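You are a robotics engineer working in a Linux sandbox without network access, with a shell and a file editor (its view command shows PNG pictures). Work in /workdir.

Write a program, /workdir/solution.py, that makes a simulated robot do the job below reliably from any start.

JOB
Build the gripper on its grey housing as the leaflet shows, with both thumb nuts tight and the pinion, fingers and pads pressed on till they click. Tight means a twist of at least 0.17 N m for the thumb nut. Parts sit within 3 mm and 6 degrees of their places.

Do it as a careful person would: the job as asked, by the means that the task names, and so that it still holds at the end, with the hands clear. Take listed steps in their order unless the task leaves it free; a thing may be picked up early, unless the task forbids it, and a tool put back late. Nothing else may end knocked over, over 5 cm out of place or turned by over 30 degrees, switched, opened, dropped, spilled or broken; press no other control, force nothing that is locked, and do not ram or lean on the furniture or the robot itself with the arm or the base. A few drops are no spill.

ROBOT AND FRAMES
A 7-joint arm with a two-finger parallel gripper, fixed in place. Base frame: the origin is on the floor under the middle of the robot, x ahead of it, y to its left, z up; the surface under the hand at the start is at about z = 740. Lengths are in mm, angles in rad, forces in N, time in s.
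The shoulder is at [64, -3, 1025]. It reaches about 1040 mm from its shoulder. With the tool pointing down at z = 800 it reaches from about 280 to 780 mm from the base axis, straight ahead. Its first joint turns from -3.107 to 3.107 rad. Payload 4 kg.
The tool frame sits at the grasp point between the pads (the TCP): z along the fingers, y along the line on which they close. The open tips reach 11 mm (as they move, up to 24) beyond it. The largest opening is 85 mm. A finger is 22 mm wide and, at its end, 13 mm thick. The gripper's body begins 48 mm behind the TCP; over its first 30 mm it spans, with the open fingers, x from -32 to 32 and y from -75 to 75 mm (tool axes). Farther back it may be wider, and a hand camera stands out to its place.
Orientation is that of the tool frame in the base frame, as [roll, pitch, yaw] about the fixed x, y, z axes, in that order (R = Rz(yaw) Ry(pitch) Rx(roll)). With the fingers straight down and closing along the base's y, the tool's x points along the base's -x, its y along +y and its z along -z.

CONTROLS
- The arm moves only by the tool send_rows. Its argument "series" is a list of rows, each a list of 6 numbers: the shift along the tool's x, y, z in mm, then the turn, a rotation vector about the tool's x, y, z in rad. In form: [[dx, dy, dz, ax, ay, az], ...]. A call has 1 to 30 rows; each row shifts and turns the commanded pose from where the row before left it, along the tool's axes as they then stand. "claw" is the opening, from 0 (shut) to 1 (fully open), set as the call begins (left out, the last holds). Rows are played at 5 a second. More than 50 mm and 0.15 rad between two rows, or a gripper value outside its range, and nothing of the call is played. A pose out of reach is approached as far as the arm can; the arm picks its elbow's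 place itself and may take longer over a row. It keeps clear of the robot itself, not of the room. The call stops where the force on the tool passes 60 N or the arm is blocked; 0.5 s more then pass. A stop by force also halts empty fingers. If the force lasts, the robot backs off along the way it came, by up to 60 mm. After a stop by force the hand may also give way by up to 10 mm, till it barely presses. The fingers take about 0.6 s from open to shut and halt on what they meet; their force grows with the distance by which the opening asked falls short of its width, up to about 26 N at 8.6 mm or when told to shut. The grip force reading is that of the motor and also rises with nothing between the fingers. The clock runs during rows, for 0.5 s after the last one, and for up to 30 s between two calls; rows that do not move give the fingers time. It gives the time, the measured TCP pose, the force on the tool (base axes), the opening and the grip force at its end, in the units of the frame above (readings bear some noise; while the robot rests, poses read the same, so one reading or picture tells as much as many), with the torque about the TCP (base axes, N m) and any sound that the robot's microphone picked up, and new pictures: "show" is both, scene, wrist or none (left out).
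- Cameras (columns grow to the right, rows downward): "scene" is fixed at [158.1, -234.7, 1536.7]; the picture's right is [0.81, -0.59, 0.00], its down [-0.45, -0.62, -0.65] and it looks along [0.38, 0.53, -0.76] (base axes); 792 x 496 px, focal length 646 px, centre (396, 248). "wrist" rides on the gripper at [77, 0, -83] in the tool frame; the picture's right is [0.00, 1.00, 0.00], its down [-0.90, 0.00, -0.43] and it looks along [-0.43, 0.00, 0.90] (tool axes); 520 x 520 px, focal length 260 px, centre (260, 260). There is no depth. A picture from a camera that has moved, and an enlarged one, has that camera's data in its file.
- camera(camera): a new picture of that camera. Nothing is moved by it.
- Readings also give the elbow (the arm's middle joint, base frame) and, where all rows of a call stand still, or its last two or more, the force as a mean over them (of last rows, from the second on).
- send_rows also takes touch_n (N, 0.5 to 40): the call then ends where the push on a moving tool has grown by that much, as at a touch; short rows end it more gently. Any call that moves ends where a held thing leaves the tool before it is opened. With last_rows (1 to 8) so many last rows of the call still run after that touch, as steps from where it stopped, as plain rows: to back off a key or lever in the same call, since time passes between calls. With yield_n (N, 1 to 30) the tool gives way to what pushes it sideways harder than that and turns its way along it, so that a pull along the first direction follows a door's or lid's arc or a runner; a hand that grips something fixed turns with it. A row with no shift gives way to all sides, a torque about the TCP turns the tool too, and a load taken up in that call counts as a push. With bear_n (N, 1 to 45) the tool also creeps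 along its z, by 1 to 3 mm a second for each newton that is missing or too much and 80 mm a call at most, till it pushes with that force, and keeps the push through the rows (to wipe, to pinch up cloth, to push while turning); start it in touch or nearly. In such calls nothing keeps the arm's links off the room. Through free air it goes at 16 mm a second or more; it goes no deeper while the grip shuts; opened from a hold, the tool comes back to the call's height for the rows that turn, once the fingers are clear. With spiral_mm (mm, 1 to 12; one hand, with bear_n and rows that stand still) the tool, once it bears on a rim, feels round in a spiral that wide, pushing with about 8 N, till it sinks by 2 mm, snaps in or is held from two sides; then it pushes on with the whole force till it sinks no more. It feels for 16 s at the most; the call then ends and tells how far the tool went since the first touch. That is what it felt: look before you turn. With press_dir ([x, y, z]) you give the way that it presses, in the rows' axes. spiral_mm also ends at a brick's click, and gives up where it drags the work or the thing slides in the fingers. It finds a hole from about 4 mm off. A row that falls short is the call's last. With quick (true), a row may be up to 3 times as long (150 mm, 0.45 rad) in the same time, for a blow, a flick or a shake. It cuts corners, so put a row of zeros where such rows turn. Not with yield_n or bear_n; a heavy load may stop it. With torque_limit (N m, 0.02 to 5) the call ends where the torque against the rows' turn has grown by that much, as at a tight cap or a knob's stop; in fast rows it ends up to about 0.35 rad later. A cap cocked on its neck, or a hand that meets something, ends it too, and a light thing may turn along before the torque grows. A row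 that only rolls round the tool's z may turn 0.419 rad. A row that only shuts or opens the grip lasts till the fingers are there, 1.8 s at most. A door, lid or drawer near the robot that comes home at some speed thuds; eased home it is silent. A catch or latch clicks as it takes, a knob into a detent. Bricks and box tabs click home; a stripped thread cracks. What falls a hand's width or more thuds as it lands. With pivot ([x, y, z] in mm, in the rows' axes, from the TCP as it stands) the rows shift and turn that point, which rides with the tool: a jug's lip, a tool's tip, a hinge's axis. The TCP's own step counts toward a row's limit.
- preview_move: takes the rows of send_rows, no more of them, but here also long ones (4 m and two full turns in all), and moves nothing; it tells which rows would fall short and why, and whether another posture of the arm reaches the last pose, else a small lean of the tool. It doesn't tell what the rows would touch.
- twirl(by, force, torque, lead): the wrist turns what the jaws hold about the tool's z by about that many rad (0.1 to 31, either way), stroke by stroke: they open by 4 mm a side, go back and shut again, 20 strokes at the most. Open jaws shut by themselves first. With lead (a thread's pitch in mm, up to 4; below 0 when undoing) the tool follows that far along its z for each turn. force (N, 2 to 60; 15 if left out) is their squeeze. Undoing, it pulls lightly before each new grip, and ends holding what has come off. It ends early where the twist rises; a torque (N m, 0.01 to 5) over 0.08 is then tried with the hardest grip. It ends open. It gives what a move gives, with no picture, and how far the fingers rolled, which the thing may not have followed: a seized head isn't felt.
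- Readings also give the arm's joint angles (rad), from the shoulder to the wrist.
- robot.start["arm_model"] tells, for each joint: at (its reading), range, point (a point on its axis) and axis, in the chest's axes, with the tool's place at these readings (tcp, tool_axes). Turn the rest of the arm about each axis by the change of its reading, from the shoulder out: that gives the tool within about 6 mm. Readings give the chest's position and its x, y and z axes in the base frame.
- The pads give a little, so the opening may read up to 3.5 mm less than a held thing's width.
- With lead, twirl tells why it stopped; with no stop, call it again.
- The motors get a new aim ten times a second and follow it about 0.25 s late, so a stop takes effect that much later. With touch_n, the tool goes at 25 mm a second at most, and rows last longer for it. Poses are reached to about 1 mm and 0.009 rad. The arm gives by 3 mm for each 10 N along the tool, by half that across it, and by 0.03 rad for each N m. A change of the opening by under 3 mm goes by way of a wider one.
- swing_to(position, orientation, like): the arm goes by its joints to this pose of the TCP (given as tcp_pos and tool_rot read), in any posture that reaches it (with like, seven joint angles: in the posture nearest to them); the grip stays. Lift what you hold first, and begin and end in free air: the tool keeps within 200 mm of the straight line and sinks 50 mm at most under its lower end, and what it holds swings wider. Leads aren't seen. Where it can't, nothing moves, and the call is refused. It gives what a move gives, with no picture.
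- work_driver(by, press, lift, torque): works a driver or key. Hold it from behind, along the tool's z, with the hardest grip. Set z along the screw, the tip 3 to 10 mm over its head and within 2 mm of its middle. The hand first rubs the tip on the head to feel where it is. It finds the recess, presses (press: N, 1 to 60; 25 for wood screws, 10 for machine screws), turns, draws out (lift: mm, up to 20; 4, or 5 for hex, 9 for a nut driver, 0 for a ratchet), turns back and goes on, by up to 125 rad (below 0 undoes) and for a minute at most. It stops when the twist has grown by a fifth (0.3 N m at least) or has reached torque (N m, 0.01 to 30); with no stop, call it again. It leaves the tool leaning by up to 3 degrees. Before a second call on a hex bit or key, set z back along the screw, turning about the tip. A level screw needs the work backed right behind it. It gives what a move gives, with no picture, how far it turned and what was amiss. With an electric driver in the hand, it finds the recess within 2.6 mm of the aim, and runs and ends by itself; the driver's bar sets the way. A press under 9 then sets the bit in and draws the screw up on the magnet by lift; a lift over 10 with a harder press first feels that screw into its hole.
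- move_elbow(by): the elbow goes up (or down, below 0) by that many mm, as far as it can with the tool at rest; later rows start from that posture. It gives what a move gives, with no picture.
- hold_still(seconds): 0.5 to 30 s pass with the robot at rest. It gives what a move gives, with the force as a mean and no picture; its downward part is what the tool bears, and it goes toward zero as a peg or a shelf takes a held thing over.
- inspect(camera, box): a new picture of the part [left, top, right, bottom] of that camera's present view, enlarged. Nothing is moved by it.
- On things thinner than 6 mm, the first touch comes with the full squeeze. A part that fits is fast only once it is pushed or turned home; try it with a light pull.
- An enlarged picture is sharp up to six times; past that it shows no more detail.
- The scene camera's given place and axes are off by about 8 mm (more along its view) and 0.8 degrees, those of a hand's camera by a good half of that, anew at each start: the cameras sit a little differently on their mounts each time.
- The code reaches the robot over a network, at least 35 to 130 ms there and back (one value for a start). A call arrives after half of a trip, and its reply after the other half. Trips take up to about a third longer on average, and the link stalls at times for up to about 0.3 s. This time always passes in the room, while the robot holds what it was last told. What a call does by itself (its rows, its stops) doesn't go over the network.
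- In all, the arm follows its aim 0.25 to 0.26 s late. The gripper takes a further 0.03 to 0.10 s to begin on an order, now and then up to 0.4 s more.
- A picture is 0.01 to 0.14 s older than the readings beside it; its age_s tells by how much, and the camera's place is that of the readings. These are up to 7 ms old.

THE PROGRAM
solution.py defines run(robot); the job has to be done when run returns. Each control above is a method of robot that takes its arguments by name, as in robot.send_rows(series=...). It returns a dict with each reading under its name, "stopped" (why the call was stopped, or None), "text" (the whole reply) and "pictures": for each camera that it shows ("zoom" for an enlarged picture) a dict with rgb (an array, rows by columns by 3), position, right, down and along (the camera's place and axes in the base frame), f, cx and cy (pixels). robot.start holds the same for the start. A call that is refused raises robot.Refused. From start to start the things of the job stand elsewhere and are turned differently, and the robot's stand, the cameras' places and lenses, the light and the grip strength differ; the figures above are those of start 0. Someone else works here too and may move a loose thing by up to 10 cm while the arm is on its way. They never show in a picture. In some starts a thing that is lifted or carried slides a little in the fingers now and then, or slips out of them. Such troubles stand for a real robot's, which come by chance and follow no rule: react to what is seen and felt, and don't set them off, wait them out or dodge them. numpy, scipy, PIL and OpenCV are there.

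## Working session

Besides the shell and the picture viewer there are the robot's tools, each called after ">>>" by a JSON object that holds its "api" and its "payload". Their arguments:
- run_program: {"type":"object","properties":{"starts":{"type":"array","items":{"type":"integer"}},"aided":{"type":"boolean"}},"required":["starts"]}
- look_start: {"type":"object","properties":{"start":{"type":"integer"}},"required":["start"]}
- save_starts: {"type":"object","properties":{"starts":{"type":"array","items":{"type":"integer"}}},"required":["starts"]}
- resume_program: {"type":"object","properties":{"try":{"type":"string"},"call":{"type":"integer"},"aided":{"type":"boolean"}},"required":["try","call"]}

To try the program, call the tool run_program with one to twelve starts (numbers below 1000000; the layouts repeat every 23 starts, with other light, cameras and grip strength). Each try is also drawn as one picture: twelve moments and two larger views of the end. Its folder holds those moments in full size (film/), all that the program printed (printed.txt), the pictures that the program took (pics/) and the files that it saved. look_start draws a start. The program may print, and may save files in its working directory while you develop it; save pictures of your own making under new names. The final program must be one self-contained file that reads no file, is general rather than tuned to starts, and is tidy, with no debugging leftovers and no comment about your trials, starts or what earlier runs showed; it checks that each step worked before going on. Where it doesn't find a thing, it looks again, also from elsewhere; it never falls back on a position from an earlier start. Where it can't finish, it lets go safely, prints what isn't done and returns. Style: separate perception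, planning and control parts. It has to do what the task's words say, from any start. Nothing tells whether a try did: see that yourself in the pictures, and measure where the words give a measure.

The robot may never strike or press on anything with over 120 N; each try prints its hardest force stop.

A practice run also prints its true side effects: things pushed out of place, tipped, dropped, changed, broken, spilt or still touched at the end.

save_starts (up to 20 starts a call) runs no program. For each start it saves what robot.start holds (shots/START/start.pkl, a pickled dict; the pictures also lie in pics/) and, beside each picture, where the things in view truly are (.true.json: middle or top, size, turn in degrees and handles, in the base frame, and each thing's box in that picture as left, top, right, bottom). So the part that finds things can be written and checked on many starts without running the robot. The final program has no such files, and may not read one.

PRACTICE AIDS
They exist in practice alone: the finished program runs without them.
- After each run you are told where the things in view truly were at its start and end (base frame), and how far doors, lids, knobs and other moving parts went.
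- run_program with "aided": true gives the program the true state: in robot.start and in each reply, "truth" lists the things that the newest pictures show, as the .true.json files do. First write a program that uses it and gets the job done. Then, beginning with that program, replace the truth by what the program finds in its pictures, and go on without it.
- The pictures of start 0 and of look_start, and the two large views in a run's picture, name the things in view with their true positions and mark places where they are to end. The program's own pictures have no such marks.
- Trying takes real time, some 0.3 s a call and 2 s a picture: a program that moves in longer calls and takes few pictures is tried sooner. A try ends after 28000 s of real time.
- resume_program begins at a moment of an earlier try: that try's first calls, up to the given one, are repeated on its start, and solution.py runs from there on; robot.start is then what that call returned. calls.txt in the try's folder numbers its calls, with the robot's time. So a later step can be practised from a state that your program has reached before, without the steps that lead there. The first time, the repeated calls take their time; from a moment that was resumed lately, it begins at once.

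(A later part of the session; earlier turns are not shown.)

View /workdir/pics/m0.png

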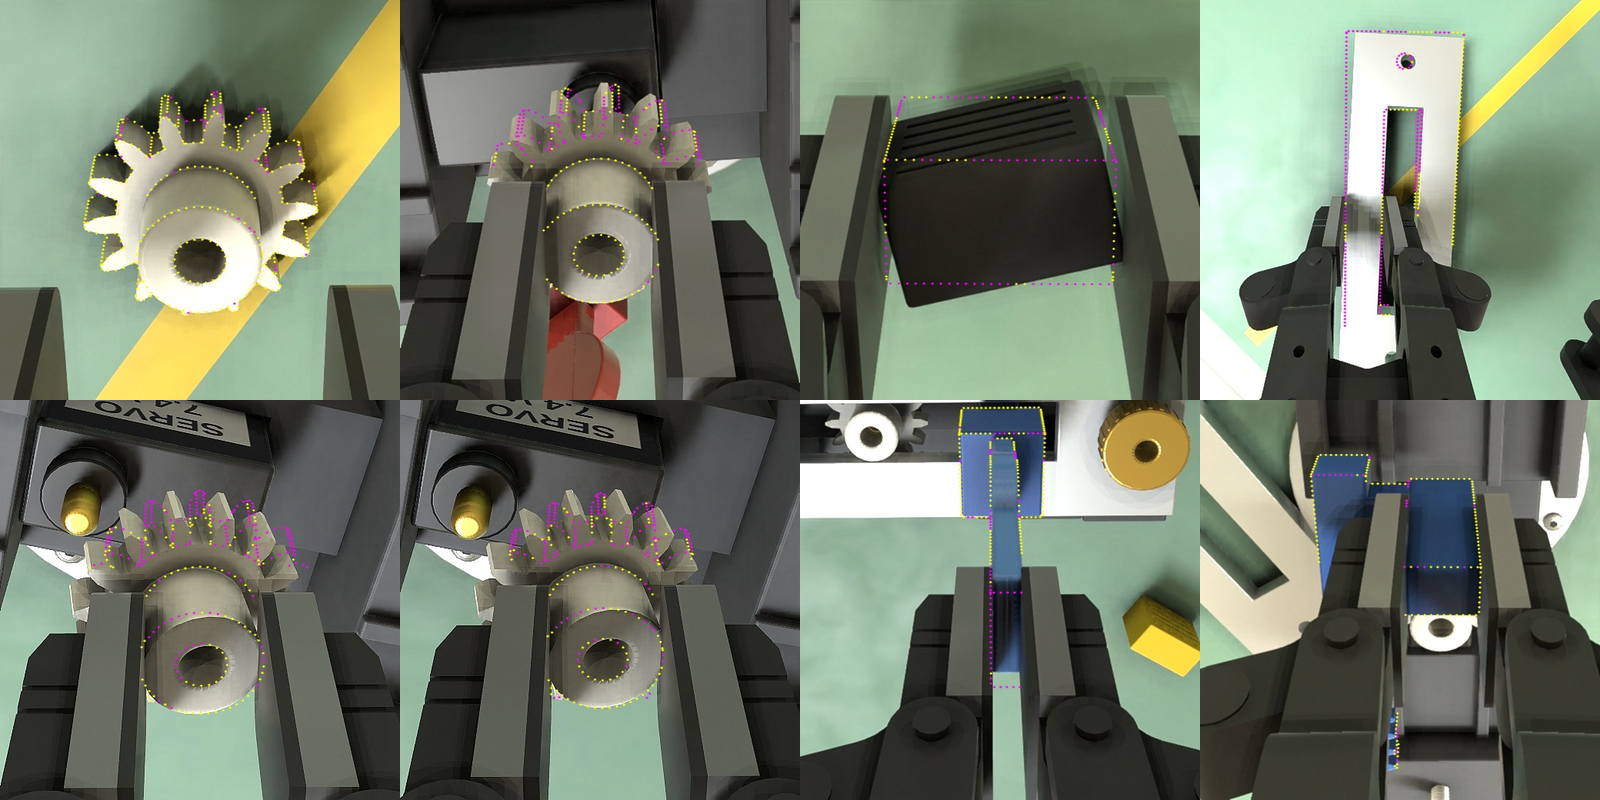

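```bash
cd /workdir; ls; wc -l src/*.py; cat src/10_geometry.py src/15_kit.py
```

```text
__pycache__
dev
pics
runs
shots
solution.py
src
start0
  263 src/10_geometry.py
  211 src/15_kit.py
  268 src/20_view.py
  138 src/30_find.py
  236 src/35_scene.py
  438 src/38_plan.py
  108 src/40_arm.py
  366 src/50_job.py
 2028 total
"""Builds the rack-and-pinion gripper on its housing, in the order of the leaflet.

Geometry and the kit's models come first, then perception, planning and control.
"""

import contextlib
import functools
import itertools
import re
from collections import namedtuple

import cv2
import numpy as np
from numpy.lib.stride_tricks import sliding_window_view
from scipy.ndimage import distance_transform_edt
from scipy.optimize import least_squares
from scipy.spatial import ConvexHull
from scipy.spatial.transform import Rotation

# ----------------------------------------------------------------------------
# Geometry: poses are 4x4 matrices, lengths in mm, angles in rad
# ----------------------------------------------------------------------------

X, Y, Z = np.eye(3)
LEVEL = X + Y
DOWN = np.diag([-1.0, 1.0, -1.0])


def pose(p=(0, 0, 0), R=None):
    T = np.eye(4)
    T[:3, 3] = p
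    if R is not None:
        T[:3, :3] = R
    return T


def turn(vector):
    return Rotation.from_rotvec(vector).as_matrix()


def turn_vector(R):
    return Rotation.from_matrix(R[:3, :3]).as_rotvec()


def flat_pose(x, y, z, yaw=0.0):
    return pose((x, y, z), turn(Z * yaw))


def twist(v):
    """The pose of a shift v[:3] and a rotation vector v[3:]."""
    return pose(v[:3], turn(v[3:6]))


def inverse(T):
    return pose(-T[:3, :3].T @ T[:3, 3], T[:3, :3].T)


def apply(T, points):
    return np.asarray(points, float) @ T[:3, :3].T + T[:3, 3]


def shifted(T, d):
    return pose(T[:3, 3] + d, T[:3, :3])


def turned(T, vector, point):
    """The pose T after a rotation about a point."""
    R = turn(vector)
    return pose(point - R @ point, R) @ T


def yaw_of(T):
    return np.arctan2(T[1, 0], T[0, 0])


def tilt_of(T):
    return np.arccos(np.clip(T[2, 2], -1, 1))


def wrap(angle, period=2 * np.pi):
    return (angle + period / 2) % period - period / 2


def ramp(value, low, high):
    return np.clip((value - low) / (high - low), 0, 1)


def unit(v):
    return v / np.maximum(np.linalg.norm(v, axis=-1, keepdims=True), 1e-12)


def angle_between(a, b):
    return np.arccos(np.clip(unit(a) @ unit(b), -1, 1))


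def distance(A, B):
    return np.linalg.norm((A - B)[:3, 3])


def is_near(A, B, shift, angle):
    return distance(A, B) < shift and np.trace(A[:3, :3].T @ B[:3, :3]) > 1 + 2 * np.cos(angle)


class Solid:
    """A convex prism: an anticlockwise outline drawn out from z0 to z1, with eased edges."""

    def __init__(self, outline, z0, z1, bevel=0.0, frame=None):
        self.outline, self.z = np.array(outline, float), (z0, z1)
        self.bevel = bevel
        self.frame = np.eye(4) if frame is None else frame
        side = unit(np.roll(self.outline, -1, 0) - self.outline)
        self.sides = np.c_[side[:, 1], -side[:, 0], np.zeros(len(side))]
        normals = np.vstack([self.sides, Z, -Z])
        offsets = np.r_[(self.sides[:, :2] * self.outline).sum(1), z1, -z0]
        self.normals = normals @ self.frame[:3, :3].T
        self.offsets = offsets + self.normals @ self.frame[:3, 3]
        self.corners = apply(self.frame, [(*c, z) for z in self.z for c in self.outline])
        self.volume = cv2.contourArea(self.outline.astype(np.float32)) * (z1 - z0)

    def surface(self, spacing):
        """Points all over the surface."""
        def spread(a, b):
            return np.linspace(a, b, int(np.linalg.norm(b - a) / spacing) + 2)

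        ends = zip(self.outline, np.roll(self.outline, -1, 0))
        rim = np.vstack([spread(a, b)[:-1] for a, b in ends])
        grid = np.array(list(itertools.product(*map(spread, rim.min(0), rim.max(0)))))
        cap = grid[((grid[:, None] - self.outline) * self.sides[:, :2]).sum(2).max(1) < -0.1]
        return apply(self.frame, [(*p, z) for z in spread(*self.z) for p in rim]
                     + [(*p, z) for z in self.z for p in cap])

    def edges(self, eye, step):
        """Points on the edges, with the edge's direction and the normals of its two faces."""
        out = []
        for i, a in enumerate(self.outline):
            b, n = self.outline[(i + 1) % len(self.outline)], self.sides[i]
            out += [line((*a, self.z[1]), (*b, self.z[1]), step, n, Z),
                    line((*a, self.z[0]), (*b, self.z[0]), step, n, -Z),
                    line((*a, self.z[0]), (*a, self.z[1]), step, n, self.sides[i - 1])]
        return np.vstack(out)

    def hit(self, eye, rays):
        """Where the rays enter the solid (inf if they miss it), and the normal there."""
        slope = rays @ self.normals.T
        room = self.offsets - self.normals @ eye
        t = room / np.where(np.abs(slope) < 1e-9, 1e-9, slope)
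        entry = np.where(slope <= -1e-9, t, -np.inf)
        near, far = entry.max(1), np.where(slope > -1e-9, t, np.inf).min(1)
        return np.where((near < far) & (near > 0), near, np.inf), self.normals[entry.argmax(1)]


class Cylinder(Solid):
    def __init__(self, x, y, radius, z0, z1, bevel=0.0, frame=None):
        a = np.linspace(0, 2 * np.pi, 24, endpoint=False)
        outline = np.c_[x + radius * np.cos(a), y + radius * np.sin(a)]
        super().__init__(outline, z0, z1, bevel, frame)
        self.centre, self.radius = np.array([x, y, 0.0]), radius

    def edges(self, eye, step):
        out = [ring(*self.centre[:2], self.z[1], self.radius, step, Z),
               ring(*self.centre[:2], self.z[0], self.radius, step, -Z)]
        d = (apply(inverse(self.frame), eye) - self.centre)[:2]
        if np.hypot(*d) > 1.5 * self.radius:
            for sign in (1, -1):
                a = np.arctan2(d[1], d[0]) + sign * np.arccos(self.radius / np.hypot(*d))
                n = np.array([np.cos(a), np.sin(a), 0])
                foot = self.centre + self.radius * n
                out.append(line(foot + Z * self.z[0], foot + Z * self.z[1], step, n, n))
        return np.vstack(out)


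def box(x0, x1, y0, y1, z0, z1, bevel=0.0):
    (x0, x1), (y0, y1) = sorted((x0, x1)), sorted((y0, y1))
    return Solid([(x0, y0), (x1, y0), (x1, y1), (x0, y1)], z0, z1, bevel)


def line(a, b, step, n1=Z, n2=Z):
    a, b = np.array(a, float), np.array(b, float)
    count = max(1, int(np.linalg.norm(b - a) / step))
    points = a + (np.arange(count)[:, None] + 0.5) / count * (b - a)
    return np.hstack([points, np.tile(np.r_[unit(b - a), n1, n2], (count, 1))])


def ring(x, y, z, radius, step, face=Z):
    a = np.linspace(0, 2 * np.pi, max(12, int(6.3 * radius / step)), endpoint=False)
    n = np.c_[np.cos(a), np.sin(a), 0 * a]
    return np.hstack([n * radius + (x, y, z), np.cross(Z, n), n, np.tile(face, (len(a), 1))])


def cast(solids, eye, rays):
    """Distance to the first solid along each ray, its normal there and its index."""
    depth, normal = np.full(len(rays), np.inf), np.zeros((len(rays), 3))
    which = np.full(len(rays), -1)
    for i, solid in enumerate(solids):
        t, n = solid.hit(eye, rays)
        nearer = t < depth - 1e-3
        depth[nearer], normal[nearer], which[nearer] = t[nearer], n[nearer], i
    return depth, normal, which


class Shape:
    """A part's model: solids, and marks (rims of holes, borders of labels) on their faces."""

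    def __init__(self, solids, marks=(), step=1.5, hidden=()):
        self.solids, self.step = list(solids), step
        self.marks, self.hidden = list(marks), list(hidden)
        self.bulk = self.solids + self.hidden
        self.corners = np.vstack([s.corners for s in self.bulk])
        self.low, self.high = self.corners.min(0), self.corners.max(0)
        self.middle = (self.low + self.high) / 2
        self.radius = np.linalg.norm(self.corners - self.middle, axis=1).max()
        self.mass_centre = np.average([s.corners.mean(0) for s in self.bulk], axis=0,
                                      weights=[s.volume for s in self.bulk])

    def gap(self, T, points, limit):
        """The least distance, up to `limit`, from the points to the shape at pose T."""
        local = apply(inverse(T), points)
        local = local[(np.abs(local - self.middle) < self.high - self.middle + limit).all(1)]
        if not len(local):
            return limit
        return min(limit, *((local @ s.normals.T - s.offsets).max(1).min() for s in self.bulk))

    def set_down(self, R):
        """The pose, turned by R, in which the shape touches z = 0, its middle over the origin."""
        return pose(-(R @ self.middle) * LEVEL - Z * (self.corners @ R[2]).min(), R)

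    def stable_sides(self):
        """The directions that can point down while the shape lies still."""
        planes = np.unique(ConvexHull(self.corners).equations.round(6), axis=0)
        heights = -(planes[:, :3] @ self.mass_centre + planes[:, 3])
        feet = self.mass_centre + heights[:, None] * planes[:, :3]
        return planes[(feet @ planes[:, :3].T + planes[:, 3]).max(1) < 1e-3, :3]

    def edges(self, eye):
        """All edge points, sharp and as the eye sees the eased edge, with their directions."""
        parts = []
        for s in self.solids:
            e = s.edges(eye, self.step).reshape(-1, 4, 3) @ s.frame[:3, :3].T
            e[:, 0] += s.frame[:3, 3]
            eased = (e[:, 3] @ s.frame[:3, 2] > -0.5) | (s.z[0] <= 0)
            parts.append(np.c_[e.reshape(-1, 12), s.bevel * eased, np.zeros(len(e))])
        parts += [np.c_[m, np.zeros(len(m)), np.ones(len(m))] for m in self.marks]
        e = np.vstack(parts)
        sharp, along, n1, n2, bevel = e[:, :3], e[:, 3:6], e[:, 6:9], e[:, 9:12], e[:, 12:13]
        ray = unit(sharp - eye)
        across = unit(np.cross(along, ray))
        across *= np.where(((n1 + n2) * across).sum(1) < 0, -1, 1)[:, None]
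        facing = np.sort([-(n1 * ray).sum(1), -(n2 * ray).sum(1)], axis=0)
        crease = facing[0] > 0.25
        grazed = (facing[0] < -0.5) & (np.abs(facing[1]) < 0.15) & (e[:, 13] == 0)
        inner = sharp - bevel * (n1 + n2) / (1 + (n1 * n2).sum(1, keepdims=True))
        eased = inner + bevel * np.where(crease[:, None], unit(n1 + n2), across)
        return sharp[~grazed], eased[~grazed], along[~grazed], across[~grazed], e[~grazed, 13] > 0

    def visible(self, eye, sharp, across, is_mark):
        """Which edge points show as a step in the picture, and which of them as the outline."""
        dist = np.linalg.norm(sharp - eye, axis=1)
        d1, n1, w1 = cast(self.bulk, eye, unit(sharp + 0.25 * across - eye))
        d2, n2, w2 = cast(self.bulk, eye, unit(sharp - 0.25 * across - eye))
        d1, d2 = np.minimum(d1, 1e6), np.minimum(d2, 1e6)
        here = np.abs(np.minimum(d1, d2) - dist) < 1.5
        differs = ((n1 * n2).sum(1) < 0.8) | (np.abs(d1 - d2) > 2.0)
        return here & (differs | is_mark), np.maximum(d1, d2) >= 1e6


# ----------------------------------------------------------------------------
# The kit. The housing's frame lies on the bench under the servo's shaft, with x towards the
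# blue mark and both marks on the -y face. Each part's frame lies in its underside.
# ----------------------------------------------------------------------------

BENCH_Z = 740.0
CHANNEL_Z, DECK_Z, STUD_X, POST_X = 63.8, 74.3, 80.0, 38.0
TOOTH_ANGLE, PITCH_RADIUS, THREAD_PITCH = np.pi / 7, 14.0, 1.0


def frame_marks(centre, u, v, step):
    corners = [np.array(centre) + a * u + b * v for a, b in ((1, 1), (1, -1), (-1, -1), (-1, 1))]
    return [line(corners[i - 1], corners[i], step) for i in range(4)]


def housing_shape():
    solids = [box(-94.1, 94.1, -35, 35, 16.4, 25.2, 0.8),
              box(10.6, 31.2, -10.5, 10.5, 25.2, 39.7), box(-33, -30.9, -10.5, 10.5, 25.2, 39.7)]
    marks = []
    for k in (1, -1):
        solids += [box(k * 66.1, k * 94.1, -35, 35, 25.2, DECK_Z, 0.8),
                   box(k * 31.2, k * 66.1, -35, 35, 25.2, CHANNEL_Z, 0.8),
                   box(-31.2, 31.2, k * 10.5, k * 15.1, 25.2, 39.7),
                   Cylinder(k * STUD_X, 0, 2.95, DECK_Z, 89.1, 0.9)]
        for j in (1, -1):
            solids += [box(k * 31.2, k * 66.1, j * 29.05, j * 35, CHANNEL_Z, 72.2, 0.5),
                       box(k * 31.2, k * 66.1, j * 12.2, j * 15.9, CHANNEL_Z, 66.1, 0.3)]
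        marks += frame_marks((k * 50.15, -35.1, 45.6), 8.1 * X, 8.1 * Z, 2.0)
    return Shape(solids, marks, 2.0, hidden=[Cylinder(0, 0, 56, 0, 5.2)])


HOUSING = housing_shape()


def servo_shape():
    return Shape([box(-19.88, 19.88, -9.88, 9.88, 0, 35.9, 0.8),
                  Cylinder(10, 0, 6.95, 35.9, 40.9, 0.3),
                  Cylinder(10, 0, 2.95, 40.9, 48.9, 1.3)], step=1.0)


def pinion_shape():
    tooth = [(11.3, -1.35), (14, -1.35), (16, -0.45), (16, 0.45), (14, 1.35), (11.3, 1.35)]
    solids = [Cylinder(0, 0, 8.05, 7.1, 18.1, 0.4), Cylinder(0, 0, 11.6, 0, 7.1)]
    solids += [Solid(tooth, 0, 7.1, 0, flat_pose(0, 0, 0, i * TOOTH_ANGLE)) for i in range(14)]
    return Shape(solids, [ring(0, 0, z, 3.3, 1.0) for z in (0, 18.1)], 1.0)


def rack_shape():
    solids = [box(-6, 6, -7.5, 7.5, 0, 34, 0.8), box(-12.1, 88, -28.4, -16.4, 0, 9.8, 0.4),
              box(-6, 6, -16.4, -7.5, 3, 9.8, 0.3)]
    for x in 19.1 + 2 * np.pi * np.arange(11):
        tooth = [(x - 2.15, -16.4), (x + 2.15, -16.4), (x + 0.5, -11.8), (x - 0.5, -11.8)]
        solids.append(Solid(tooth, 2, 9.8))
    return Shape(solids, step=1.2)


def cover_shape():
    solids = [box(-94, 94, k * 9.55, k * 29, 0, 7.9, 0.15) for k in (1, -1)]
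    solids += [box(k * 56.2, k * 94, -9.55, 9.55, 0, 7.9, 0.15) for k in (1, -1)]
    return Shape(solids, [ring(k * STUD_X, 0, 7.9, 3.8, 1.5) for k in (1, -1)], 2.0)


def nut_shape():
    return Shape([Cylinder(0, 0, 12.5, 4, 14, 0.5), Cylinder(0, 0, 8, 0, 4)],
                 [ring(0, 0, z, 3.25, 1.0) for z in (0, 14)], 1.0)


def finger_shape(half_width):
    sideways = pose(R=np.array([Y, Z, X]).T)
    return Shape([box(-11, 11, -12.5, 12.5, 0, 18.6, 0.8),
                  box(-3, 3, -half_width, half_width, 18.6, 86, 0.8),
                  Cylinder(0, 45.8, 17, -2.95, 2.95, 0.2, sideways)], step=1.2)


def pad_shape(half_width):
    socket = frame_marks((0, 0, 0), 3.4 * X, (half_width + 0.4) * Y, 1.0)
    return Shape([box(-8, 8, -half_width - 4.5, half_width + 4.5, 0, 23.9, 0.8)],
                 socket, 1.0)


# Where jaws can hold a part: the point between them, the line on which they close, the width
# there, how far the fingertips go beyond the point, and a cost that ranks the grips.
Grip = namedtuple("Grip", "centre axis width depth cost")


def round_grips(z, width, depth, cost, count):
    return [Grip(z * Z, turn(Z * np.pi * i / count) @ X, width, depth, cost) for i in range(count)]


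class Part:
    """A part, its place in the assembly, and what is known of it at present.

    seat: its pose in the housing's frame. entry: how far above the seat it meets its mate.
    turns: how many turns about z look alike. base: the part whose true place decides the seat,
    by where it has the point `mate`, along the axes `follows`.
    T: its pose as last known. sure: whether the last look found it there.
    placed: whether it was put on its mate. done: whether it was fastened and checked too.
    doubts: poses that a closer look did not bear out. mishaps: grasps that failed on it.
    """

    def __init__(self, name, colour, shape, grips, seat, entry, turns=1, base=None,
                 fastening=None, reversible=False, mate=None, follows=LEVEL):
        self.name, self.colour, self.shape, self.grips = name, colour, shape, grips
        self.seat, self.entry, self.turns, self.base = seat, entry, turns, base
        self.fastening, self.period = fastening, 2 * np.pi / turns
        self.mate, self.follows = seat[:3, 3] + entry * Z if mate is None else mate, follows
        self.points = np.vstack([s.surface(6.0) for s in shape.solids])
        self.rests = self._resting_poses(reversible)
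        self.T, self.sure, self.placed, self.done = None, False, False, False
        self.doubts, self.mishaps = [], []

    def _resting_poses(self, reversible):
        """The distinct ways in which it can lie on the bench, the upright one first."""
        downs = [-Z]
        for down in sorted(self.shape.stable_sides(), key=lambda d: d[2]):
            alike = [turn(Z * self.period * i) @ down for i in range(self.turns)]
            alike += [-d for d in alike] * reversible
            if (np.array(alike) @ np.array(downs).T).max() < 0.98:
                downs.append(down)
        turns = [Rotation.align_vectors([-Z], [down])[0].as_matrix() for down in downs]
        return [self.shape.set_down(R) for R in turns]

    def headings(self, rest):
        """Yaws to try for a resting pose, so close that the part's rim steps by a few mm."""
        period = self.period if tilt_of(rest) < 0.1 else 2 * np.pi
        return np.linspace(0, period, int(period * min(self.shape.radius, 70) / 6) + 1, False)

    @property
    def place(self):
        return apply(self.T, self.shape.middle)

    def alike(self, T):
        """The poses that look the same as T."""
        return [T @ flat_pose(0, 0, 0, self.period * i) for i in range(self.turns)]


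def box_grips(z, widths, depth, costs):
    return [Grip(z * Z, axis, width, depth, cost) for axis, width, cost in zip((X, Y), widths, costs)]


def kit():
    """The parts in the order of the leaflet."""
    servo = Part("servo", "black", servo_shape(),
                 box_grips(22, (39.8, 19.8), 4, (1, 0)) + box_grips(28, (39.8, 19.8), 1, (3, 2)),
                 pose((-10, 0, 26)), 14)
    pinion = Part("pinion", "white", pinion_shape(),
                  round_grips(12.6, 16.1, 4, 0, 24) + round_grips(13.4, 16.1, 0.5, 1.5, 24)
                  + round_grips(4.5, 32, 5, 3, 14), pose((0, 0, 66.9)), 8, 14, servo, "click")
    racks, nuts, fingers, pads = [], [], [], []
    for k, colour, half_width, pad_name, pad_colour in ((1, "blue", 11, "sensor", "yellow"),
                                                        (-1, "red", 9, "rubber", "black")):
        post = flat_pose(k * POST_X, 0, CHANNEL_Z, np.pi * (k > 0))
        racks.append(Part(f"{colour} rack", colour, rack_shape(),
                          box_grips(22, (12, 15), 8, (0, 0.6)) + box_grips(27, (12, 15), 3, (2, 3)),
                          post, 9, 1, pinion, mate=k * PITCH_RADIUS * Y + DECK_Z * Z, follows=X))
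        nuts.append(Part(f"thumb nut at the {colour} end", "brass", nut_shape(),
                         round_grips(7, 24.6, 4.5, 0, 24), pose((k * STUD_X, 0, 82.2)), 7, 24,
                         fastening="screw", reversible=True))
        fingers.append(Part(f"{colour} finger", colour, finger_shape(half_width),
                            box_grips(72, (6, 2 * half_width), 9, (0, 1.5))
                            + box_grips(80, (6, 2 * half_width), 3, (2.5, 3))
                            + box_grips(10, (22, 25), 5, (2, 2)),
                            post @ pose(20.2 * Z), 14, 2, racks[-1], "click"))
        pads.append(Part(f"{pad_name} pad", pad_colour, pad_shape(half_width),
                         box_grips(12, (16.3, 2 * half_width + 9), 7, (0, 0.6))
                         + box_grips(17, (16.3, 2 * half_width + 9), 2, (2, 2.5)),
                         post @ pose(88.2 * Z), 18, 2, fingers[-1], "click"))
    across = [Grip(np.array([x, y, 4]), Y, width, 2.5, cost + abs(x) / 12)
              for x in (0, -15, 15, -30, 30, -42, 42)
              for y, width, cost in ((0, 58, 0), (-19.3, 19.5, 3), (19.3, 19.5, 3))]
    cover = Part("cover", "white", cover_shape(), across, pose(DECK_Z * Z), 24, 2, reversible=True)
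    return [servo, pinion, *racks, cover, *nuts, *fingers, *pads]


# ----------------------------------------------------------------------------
# The hand, in the tool frame
# ----------------------------------------------------------------------------

FULL_OPENING = 85.0
EYE = np.array([77.0, 0.0, -83.0])


def tip_reach(opening):
    """How far the fingertips stand beyond the TCP: they swing on links 57.5 mm long."""
    return np.sqrt(57.5 ** 2 - (opening / 2 - 5.6) ** 2) - 33.0


@functools.lru_cache(None)
def hand_model(opening):
    """The shape of the hand at a whole number of mm of opening, and points all over it."""
    h, tip = opening / 2, tip_reach(opening)
    fingers, links = [], []
    for k in (1, -1):
        along_x = pose(R=np.array([k * Y, Z, k * X]).T)
        pad = [(h, tip), (h, tip - 38), (h + 14, tip - 38), (h + 13, tip)]
        knuckle = [(h + 0.5, tip - 36), (h + 0.5, tip - 50), (h + 31, tip - 58),
                   (h + 31, tip - 46), (h + 14, tip - 35)]
        inner = [(h + 1, tip - 42), (5, -78), (19, -86), (h + 14, tip - 50)]
        outer = [(63, -35), (55, -96), (68, -96), (75, -35)]
        palm = [(0, -48), (0, -105), (38, -105), (47, -80), (20, -48)]
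        fingers.append(Solid(pad, -11, 11, frame=along_x))
        links += [Solid(outline, -half, half, frame=along_x)
                  for outline, half in ((knuckle, 14), (inner, 20), (outer, 14), (palm, 22))]
    body = [box(-32, 32, -30, 30, -105, -68), Cylinder(0, 0, 41, -250, -100),
            box(64, 100, -14, 14, -120, -82), box(-56, -30, -17, 17, -122, -84),
            box(30, 80, -48, 48, -170, -140)]
    points = [s.surface(spacing) for solids, spacing in ((fingers, 5), (links, 10), (body, 22))
              for s in solids]
    return Shape(fingers + links + body), np.vstack(points)
```

```bash
cd /workdir; cat src/20_view.py src/30_find.py
```

```text
# ----------------------------------------------------------------------------
# Perception: pictures, and the fit of a model's edges to them
# ----------------------------------------------------------------------------

def stated_camera(picture):
    axes = np.array([picture["right"], picture["down"], picture["along"]], float).T
    return pose(picture["position"], Rotation.from_matrix(axes).as_matrix())


def in_sight(eye, points, screens):
    """Which of the points none of the (shape, pose) pairs hides from the eye."""
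    rays, ranges = unit(points - eye), np.linalg.norm(points - eye, axis=1)
    seen = np.ones(len(points), bool)
    for shape, T in screens:
        passing = np.linalg.norm(np.cross(apply(T, shape.middle) - eye, rays), axis=1)
        if (passing < shape.radius).any():
            seen &= cast(shape.bulk, apply(inverse(T), eye), rays @ T[:3, :3])[0] > ranges - 1
    return seen


class View:
    """A picture, its camera's pose, and the (shape, pose) pairs that may hide things in it."""

    def __init__(self, picture, camera, screens=()):
        self.rgb = np.asarray(picture["rgb"])
        self.camera, self.screens = camera, list(screens)
        self.f = float(picture["f"])
        self.centre = np.array([picture["cx"], picture["cy"]], float) - 0.5
        self.size = np.array(self.rgb.shape[1::-1])
        self.tone = cv2.GaussianBlur(np.sqrt(self.rgb.astype(np.float32) + 8) * 16, (0, 0), 0.9)

    @property
    def eye(self):
        return self.camera[:3, 3]

    def project(self, points, camera=None):
        q = apply(inverse(self.camera if camera is None else camera), points)
        return q[..., :2] / np.maximum(q[..., 2:], 1.0) * self.f + self.centre

    def rays(self, pixels):
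        q = (np.asarray(pixels, float) - self.centre) / self.f
        return unit(np.concatenate([q, np.ones_like(q[..., :1])], -1) @ self.camera[:3, :3].T)

    def on_level(self, pixels, z):
        rays = self.rays(pixels)
        return self.eye + rays * ((z - self.eye[2]) / np.minimum(rays[..., 2:], -1e-3))

    def inside(self, pixels, margin=0):
        return ((pixels >= margin) & (pixels <= self.size - 1 - margin)).all(-1)

    def sample(self, image, pixels):
        p = pixels.astype(np.float32)
        return cv2.remap(image, p[..., 0], p[..., 1], cv2.INTER_LINEAR,
                         borderMode=cv2.BORDER_REPLICATE)


class EdgeScan:
    """The picture's contrast across each visible edge of a model at a supposed pose."""

    def __init__(self, view, shape, T, reach, screens=()):
        self.view = view
        eye = apply(inverse(T), view.eye)
        sharp, eased, along, across, is_mark = shape.edges(eye)
        keep, outline = shape.visible(eye, sharp, across, is_mark)
        world, self.facing = apply(T, eased), keep.sum()
        keep &= in_sight(view.eye, world, view.screens + list(screens))
        pixels = view.project(world)
        tangent = view.project(apply(T, eased + 0.1 * along)) - pixels
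        self.scale = view.f / np.linalg.norm(apply(T, shape.middle) - view.eye)
        keep &= view.inside(pixels, 3) & (np.linalg.norm(tangent, axis=1) > 0.03 * self.scale)
        self.index, self.points, self.pixels = np.flatnonzero(keep), eased[keep], pixels[keep]
        self.outline = outline[keep]
        tangent = unit(tangent[keep])
        self.normal = np.c_[tangent[:, 1], -tangent[:, 0]]
        self.half = int(np.ceil(reach * self.scale)) + 2
        self.strength = np.zeros((len(self.points), 2 * self.half + 1), np.float32)
        if len(self.points):
            self._measure(tangent)

    def _measure(self, tangent):
        steps = np.arange(-self.half - 1, self.half + 2)[None, :, None]
        grid = self.pixels[:, None] + steps * self.normal[:, None]
        spread = np.clip(0.4 * self.scale, 1.0, 3.0)
        rows = [self.view.sample(self.view.tone, grid + k * spread * tangent[:, None])
                for k in (-1, 0, 1)]
        profile = sum(rows) / 3
        across = np.linalg.norm(profile[:, 2:] - profile[:, :-2], axis=2) / 2
        lengthwise = np.linalg.norm(rows[2] - rows[0], axis=2)[:, 1:-1] / (2 * spread)
        self.strength = np.maximum(across - lengthwise, 0)

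    def offsets(self, T, camera=None):
        """How far each edge point moves across its edge (pixels) with the model at T."""
        moved = self.view.project(apply(T, self.points), camera) - self.pixels
        return (moved * self.normal).sum(1)

    def score(self, moves, slope, blur):
        """The mean edge evidence after each of the moves, which shift the edges by `slope`."""
        every = 1 + len(self.points) // 500
        evidence = (self.strength / (self.strength + 4))[::every]
        evidence = cv2.GaussianBlur(evidence, (0, 1), max(0.5, blur * self.scale))
        offsets = moves.astype(np.float32) @ slope[::every].T.astype(np.float32)
        columns = np.clip(offsets + (self.half + 0.5), 0, 2 * self.half).astype(np.int32)
        return evidence[np.arange(len(evidence)), columns].mean(-1)

    def match(self, expected, width):
        """For each point, the offset of the best edge near the expected one, and its weight."""
        s = self.strength
        left, mid, right = s[:, :-2], s[:, 1:-1], s[:, 2:]
        place = np.arange(1, s.shape[1] - 1) - self.half \
            + 0.5 * (left - right) / np.minimum(left - 2 * mid + right, -1e-6)
        sigma = max(1.0, width * self.scale)
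        worth = mid * ((mid >= left) & (mid > right) & (mid > 1.2))
        worth = worth * np.exp(-0.5 * np.minimum(((place - expected[:, None]) / sigma) ** 2, 99))
        rows, best = np.arange(len(s)), worth.argmax(1)
        found = worth[rows, best] > 0.2
        weight = np.where(found, mid[rows, best] / (mid[rows, best] + 4), 0)
        return np.where(found, place[rows, best], expected), weight


class EdgeMap:
    """A view's edges, sorted by direction and widened, to try very many rough poses quickly."""

    BINS, CELL, REACH = 12, 1.5, 22.0

    def __init__(self, view, place):
        self.view = view
        self.shrink = np.linalg.norm(place - view.eye) / view.f / self.CELL
        self.slack = int(self.REACH / self.CELL)
        slopes = np.stack([cv2.Sobel(view.tone, -1, k, 1 - k, scale=0.125) for k in (1, 0)], -1)
        tensor = np.einsum("...ci,...cj->...ij", slopes, slopes)
        turn2 = tensor[..., 0, 0] - tensor[..., 1, 1] + 2j * tensor[..., 0, 1]
        strength = np.maximum(np.sqrt(np.abs(turn2)) - 1, 0)
        wide = cv2.getStructuringElement(cv2.MORPH_ELLIPSE, (2 * int(0.7 / self.shrink) + 1,) * 2)
        layers = []
        for angle in np.arange(self.BINS) * 2 * np.pi / self.BINS:
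            layer = strength / (strength + 3) * ramp(np.cos(np.angle(turn2) - angle), 0.55, 0.9)
            layer = cv2.resize(cv2.dilate(layer.astype(np.float32), wide), None, fx=self.shrink,
                               fy=self.shrink, interpolation=cv2.INTER_AREA)
            layers.append(np.pad(cv2.GaussianBlur(layer, (0, 0), 0.6), self.slack + 1))
        self.windows = sliding_window_view(np.array(layers), (2 * self.slack + 1,) * 2, (1, 2))

    def match(self, shape, T):
        """The best evidence for the shape's edges after a level shift from T, and the pose there."""
        scan, middle = EdgeScan(self.view, shape, T, 0), apply(T, shape.middle)
        if not len(scan.points):
            return 0.0, T
        bins = np.rint(np.arctan2(*scan.normal.T[::-1]) / np.pi * self.BINS).astype(int) % self.BINS
        columns, rows = np.rint((scan.pixels + 0.5) * self.shrink + 0.5).astype(int).T
        score = (self.windows[bins, rows, columns] - 0.22).sum(0)
        shift = np.array(np.unravel_index(score.argmax(), score.shape))[::-1] - self.slack
        place = self.view.on_level(self.view.project(middle) + shift / self.shrink, middle[2])
        return float(score.max()), shifted(T, place - middle)


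class Fit:
    """A fitted pose and how well the pictures bear it out.

    shown: the share of the edges facing the cameras that nothing hides. share, outline_share:
    the shares of those edges, and of the outline among them, that were found in their places.
    quality: both in one figure.
    """

    def __init__(self, T, scans):
        self.T = T
        hits, outline = [], []
        for scan in scans:
            offset, weight = scan.match(scan.offsets(T), 0.3)
            close = np.abs(offset - scan.offsets(T)) < max(0.35 * scan.scale, 0.9)
            hits.append(close & (weight > 0.3))
            outline.append(scan.outline)
        hits, outline = np.concatenate(hits), np.concatenate(outline)
        self.shown = len(hits) / max(1, sum(scan.facing for scan in scans))
        self.merit = (1 + outline) @ np.where(hits, 1, -0.7)
        self.share = hits.mean() if len(hits) else 0.0
        self.outline_share = hits[outline].mean() if outline.any() else 0.0
        self.quality = min((self.share + self.outline_share) / 2, self.share + 0.1)


def robust_step(jacobian, misfit, weight, width, deviation, sigma):
    """One Gauss-Newton step on edge misfits (mm), drawn towards a prior."""
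    weight = weight / (1 + (misfit / (0.5 * width)) ** 2)
    prior = (0.6 / np.maximum(sigma, 1e-6)) ** 2
    normal = jacobian.T @ (jacobian * weight[:, None]) + np.diag(prior)
    return np.linalg.solve(normal, jacobian.T @ (weight * misfit) - prior * deviation)


def fit_pose(views, shape, T, search, sigma, axes=None, screens=(), pivot=None):
    """Fit a model's edges near pose T.

    The six freedoms are shifts along and turns about `axes`, at the point `pivot`. Each is
    first searched over +-search on a grid, then refined under a prior of spread sigma.
    """
    frame = pose(apply(T, shape.middle) if pivot is None else pivot, axes)
    arm = np.linalg.norm(apply(T, shape.corners) - frame[:3, 3], axis=1).max()
    lever = np.array([1, 1, 1, arm, arm, arm])

    def at(v):
        return frame @ twist(v) @ inverse(frame) @ T

    def scan_at(v, reach):
        scans = [EdgeScan(view, shape, at(v), reach, screens) for view in views]
        scans = [s for s in scans if len(s.points)]
        slopes = [np.array([s.offsets(at(v + d)) for d in np.diag(0.01 / lever)]).T * lever / 0.01
                  for s in scans]
        return scans, slopes

    v, span = np.zeros(6), np.array(search, float) * lever
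    while span.max() > 0:
        step = max(0.6, span.max() / 8)
        scans, slopes = scan_at(v, np.linalg.norm(span) + step)
        if not scans:
            break
        ticks = [np.arange(-np.rint(s / step), np.rint(s / step) + 1) * step for s in span]
        grid = np.array(list(itertools.product(*ticks))) / lever
        score = sum(len(s.points) * s.score(grid, j, 0.5 * step) for s, j in zip(scans, slopes))
        v = v + grid[(score - 0.02 * np.abs(grid * lever).sum(1)).argmax()]
        span = np.minimum(span, 1.5 * step) * (step > 0.6)
    for width in (0.8, 0.5, 0.35, 0.3):
        scans, slopes = scan_at(v, 3 * width)
        if not scans:
            return None
        origin = v
        for _ in range(2):
            misfit, weight = [], []
            for s, j in zip(scans, slopes):
                offset, w = s.match(j @ (v - origin), width)
                misfit.append((offset - j @ (v - origin)) / s.scale)
                weight.append(w)
            jacobian = np.vstack([j / s.scale for s, j in zip(scans, slopes)])
            v = v + robust_step(jacobian, np.concatenate(misfit), np.concatenate(weight), width,
                                v, np.array(sigma, float))
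    return Fit(at(v), scans)


def calibrate(shots, mount, shape, T):
    """The hand camera's mount and a level, fixed thing's pose, from (view, tool pose) pairs."""
    seen = []
    for view, tool in shots:
        view.camera = tool @ mount
        rough = fit_pose([view], shape, T, (12, 12, 12, 0, 0, 0), (20, 20, 20, 0.02, 0.02, 0.05))
        seen.append(inverse(view.camera) @ rough.T)

    def unpack(v):
        return mount @ twist(v[:6]), shifted(T, v[6:9]) @ flat_pose(0, 0, 0, v[9])

    def disagreement(v):
        m, t = unpack(v)
        gaps = [apply(tool @ m @ s, shape.corners[::9]) - apply(t, shape.corners[::9])
                for (_, tool), s in zip(shots, seen)]
        return np.r_[np.ravel(gaps), 0.2 * v[:3]]

    v = least_squares(disagreement, np.zeros(10), loss="soft_l1", f_scale=0.5).x
    nudge = np.array([1, 1, 1, 0.01, 0.01, 0.01, 1, 1, 1, 0.01]) * 0.01
    for width in (1.0, 0.6, 0.4, 0.3, 0.3):
        rows, scans = [], []
        m, t = unpack(v)
        for view, tool in shots:
            view.camera = tool @ m
            scan = EdgeScan(view, shape, t, 3 * width)
            offset, weight = scan.match(np.zeros(len(scan.points)), width)
            slope = [scan.offsets(t2, tool @ m2) for m2, t2 in map(unpack, v + np.diag(nudge))]
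            rows.append(np.c_[np.array(slope).T / nudge / scan.scale, offset / scan.scale, weight])
            scans.append(scan)
        rows = np.vstack(rows)
        v = v + robust_step(rows[:, :10], rows[:, 10], rows[:, 11], width, v, 2000 * nudge)
    return m, Fit(t, scans), [Fit(t, [scan]).share for scan in scans]


# ----------------------------------------------------------------------------
# Perception: finding things in wide pictures by their colour and silhouette
# ----------------------------------------------------------------------------

def paint(view, shape, T, mask, origin=(0, 0)):
    """Fill a shape's silhouette into a mask whose first pixel is `origin` of the view."""
    for solid in shape.bulk:
        corners = apply(T, solid.corners)
        if (apply(inverse(view.camera), corners)[:, 2] > 1).all():
            pixels = np.clip(view.project(corners) - origin, -3000, 3000)
            hull = cv2.convexHull(np.rint(pixels * 8).astype(np.int32))
            cv2.fillConvexPoly(mask, hull, 255, cv2.LINE_AA, 3)
    return mask


class ColourMaps:
    """How well each pixel of a wide view matches each colour, judged against the bench's own."""

    def __init__(self, view, screens=()):
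        self.view = view
        log = np.log(cv2.GaussianBlur(view.rgb.astype(np.float32), (0, 0), 0.7) + 6)
        tint = np.dstack([log[..., 0] - log[..., 1], log[..., 2] - log[..., 1], log.mean(2)])
        hidden = np.zeros(view.rgb.shape[:2], np.uint8)
        for shape, T in view.screens + list(screens):
            paint(view, shape, T, hidden)
        self.open = (cv2.dilate(hidden, np.ones((5, 5), np.uint8)) == 0).astype(np.float32)
        green = (tint[..., 0] + tint[..., 1] < -0.2) & (tint[..., :2].max(2) < 0.1) \
            & (tint[..., 1] > -0.6) & (view.rgb[..., 1] > 60)
        bench = np.median(tint[green] if green.any() else tint.reshape(-1, 3), axis=0)
        red, blue, light = np.moveaxis(tint - bench.astype(np.float32), 2, 0)
        dull = ramp(red, 0.55, 0.42) * ramp(blue, -0.16, -0.06) * ramp(blue - red, 0.3, 0.15)
        plain = dull * ramp(red + 0.5 * blue, 0.09, 0.17)
        dark = np.maximum(plain * ramp(light, -0.25, -0.45), dull * ramp(light, -0.55, -0.8))
        self.maps = {
            "bench": ramp(np.hypot(red + 0.5 * np.maximum(blue, 0), 0.7 * blue), 0.17, 0.09)
            * ramp(light, -1.0, -0.7),
            "red": ramp(red, 0.38, 0.58) * ramp(blue + 0.3 * red, -0.15, 0.0),
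            "blue": ramp(blue - red, 0.2, 0.38) * ramp(blue, 0.12, 0.22),
            "yellow": ramp(blue, -0.15, -0.32) * ramp(red, 0.05, 0.15),
            "black": cv2.morphologyEx(dark, cv2.MORPH_CLOSE, np.ones((7, 7), np.uint8)),
            "grey": plain * ramp(light, 0.1, -0.15),
            "white": plain * ramp(light, -0.8, -0.55)}
        glare = ramp(view.rgb[..., :2].min(2).astype(np.float32), 215, 240) * ramp(red, 0.05, 0.15)
        self.maps["brass"] = np.maximum(self.maps["yellow"], glare)

    def shows(self, points):
        """Which of the points lie in the picture and are not covered by a known thing."""
        pixels = self.view.project(points)
        return self.view.inside(pixels, 2) & (self.view.sample(self.open, pixels[None])[0] > 0.5)

    def seeds(self, colour, size, height, wanted, count):
        """The bench places under the most distinct patches of a colour and about that size."""
        view = self.view
        blur = 0.3 * size * view.f / (view.eye[2] - BENCH_Z) * abs(view.camera[2, 2])
        patch = self.maps[colour] * self.open
        peak = cv2.GaussianBlur(patch, (0, 0), blur) - cv2.GaussianBlur(patch, (0, 0), 2.5 * blur)
        window = np.ones((2 * int(blur) + 3,) * 2, np.uint8)
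        rows, columns = np.nonzero((peak == cv2.dilate(peak, window)) & (peak > 0.05))
        order = np.argsort(-peak[rows, columns])
        places = view.on_level(np.c_[columns, rows][order], BENCH_Z + height)
        return [p for p in places if wanted(p)][:count]

    def match(self, shape, colour, T, reach):
        """The best score of the shape's silhouette within `reach` mm of T, and the pose there."""
        view, middle = self.view, apply(T, shape.middle)
        depth = apply(inverse(view.camera), middle)[2]
        if depth < 1.5 * shape.radius:
            return 0.0, T
        scale = view.f / depth
        rim, slack = int(np.clip(4 * scale, 2, 6)), int(reach * scale) + 1
        pixels = view.project(apply(T, shape.corners))
        origin = np.floor(pixels.min(0)).astype(int) - rim - 2
        size = np.ceil(pixels.max(0)).astype(int) + rim + 3 - origin
        body = paint(view, shape, T, np.zeros(size[::-1], np.uint8), origin)
        body = ramp(body.astype(np.float32), 100, 255)
        halo = cv2.dilate(body, np.ones((2 * rim + 1,) * 2, np.uint8)) \
            - cv2.dilate(body, np.ones((3, 3), np.uint8))
        shift = np.c_[np.eye(2), slack - origin]
        seen, own, bench = (cv2.warpAffine(m, shift, tuple(map(int, size + 2 * slack)))
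                            for m in (self.open, self.maps[colour], self.maps["bench"]))

        def mean(values, over):
            total, area = (cv2.matchTemplate(m, over, cv2.TM_CCORR) for m in (values * seen, seen))
            return total / np.maximum(area, 0.6 * over.sum())

        score = mean(own, body) - mean(0.9 * own + 0.4 * (1 - bench), halo)
        row, column = np.unravel_index(score.argmax(), score.shape)
        place = view.on_level(view.project(middle) + (column - slack, row - slack), middle[2])
        return float(score[row, column]), shifted(T, place - middle)

    def spot(self, shape, colour, rest, yaws, wanted, count):
        """Likely (score, pose) pairs of a thing that lies on the bench in a resting pose."""
        size, height = np.median(shape.high - shape.low), apply(rest, shape.middle)[2]
        found = []
        for seed in self.seeds(colour, size, height, wanted, count):
            tries = [self.match(shape, colour, flat_pose(*seed[:2], BENCH_Z, yaw) @ rest,
                                shape.radius) for yaw in yaws]
            best = max(tries, key=lambda t: t[0])[1]
            step, middle = Z * 6 / shape.radius, apply(best, shape.middle)
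            tries = [self.match(shape, colour, turned(best, k * step, middle), 5)
                     for k in (0, -0.5, -0.25, 0.25, 0.5)]
            found.append(max(tries, key=lambda t: t[0]))
        return sorted(found, key=lambda t: -t[0])


class Terrain:
    """Where bare bench was seen. Any large patch of something else counts as a steep hill."""

    CELL, HALF, SLOPES, TOP = 5.0, 180, (8.0, 2.4), 290.0

    def __init__(self, H):
        ticks = np.arange(-self.HALF, self.HALF + 1) * self.CELL
        self.local = np.stack(np.meshgrid(ticks, ticks, [0.0], indexing="ij"), -1)[:, :, 0]
        self.frame = H
        self.bare = np.zeros(self.local.shape[:2], np.uint8)
        self.heights = np.full(self.bare.shape, self.TOP)

    def add(self, maps):
        pixels = maps.view.project(apply(self.frame, self.local))
        self.bare |= maps.view.inside(pixels) \
            & (maps.view.sample(maps.maps["bench"] * maps.open, pixels) > 0.5)
        round_housing = (np.abs(self.local[..., :2]) < (140, 110)).all(-1)
        ground = cv2.morphologyEx(self.bare | round_housing, cv2.MORPH_CLOSE,
                                  np.ones((21, 21), np.uint8))
        rise = distance_transform_edt(ground == 0, sampling=self.CELL * np.array(self.SLOPES))
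        self.heights = np.minimum(rise, self.TOP)

    def _cells(self, points):
        index = np.rint(apply(inverse(self.frame), points)[..., :2] / self.CELL).astype(int)
        return tuple(np.clip(index + self.HALF, 0, 2 * self.HALF).T)

    def height(self, points):
        return self.heights[self._cells(points)]

    def is_bare(self, points):
        return self.bare[self._cells(points)] > 0
```

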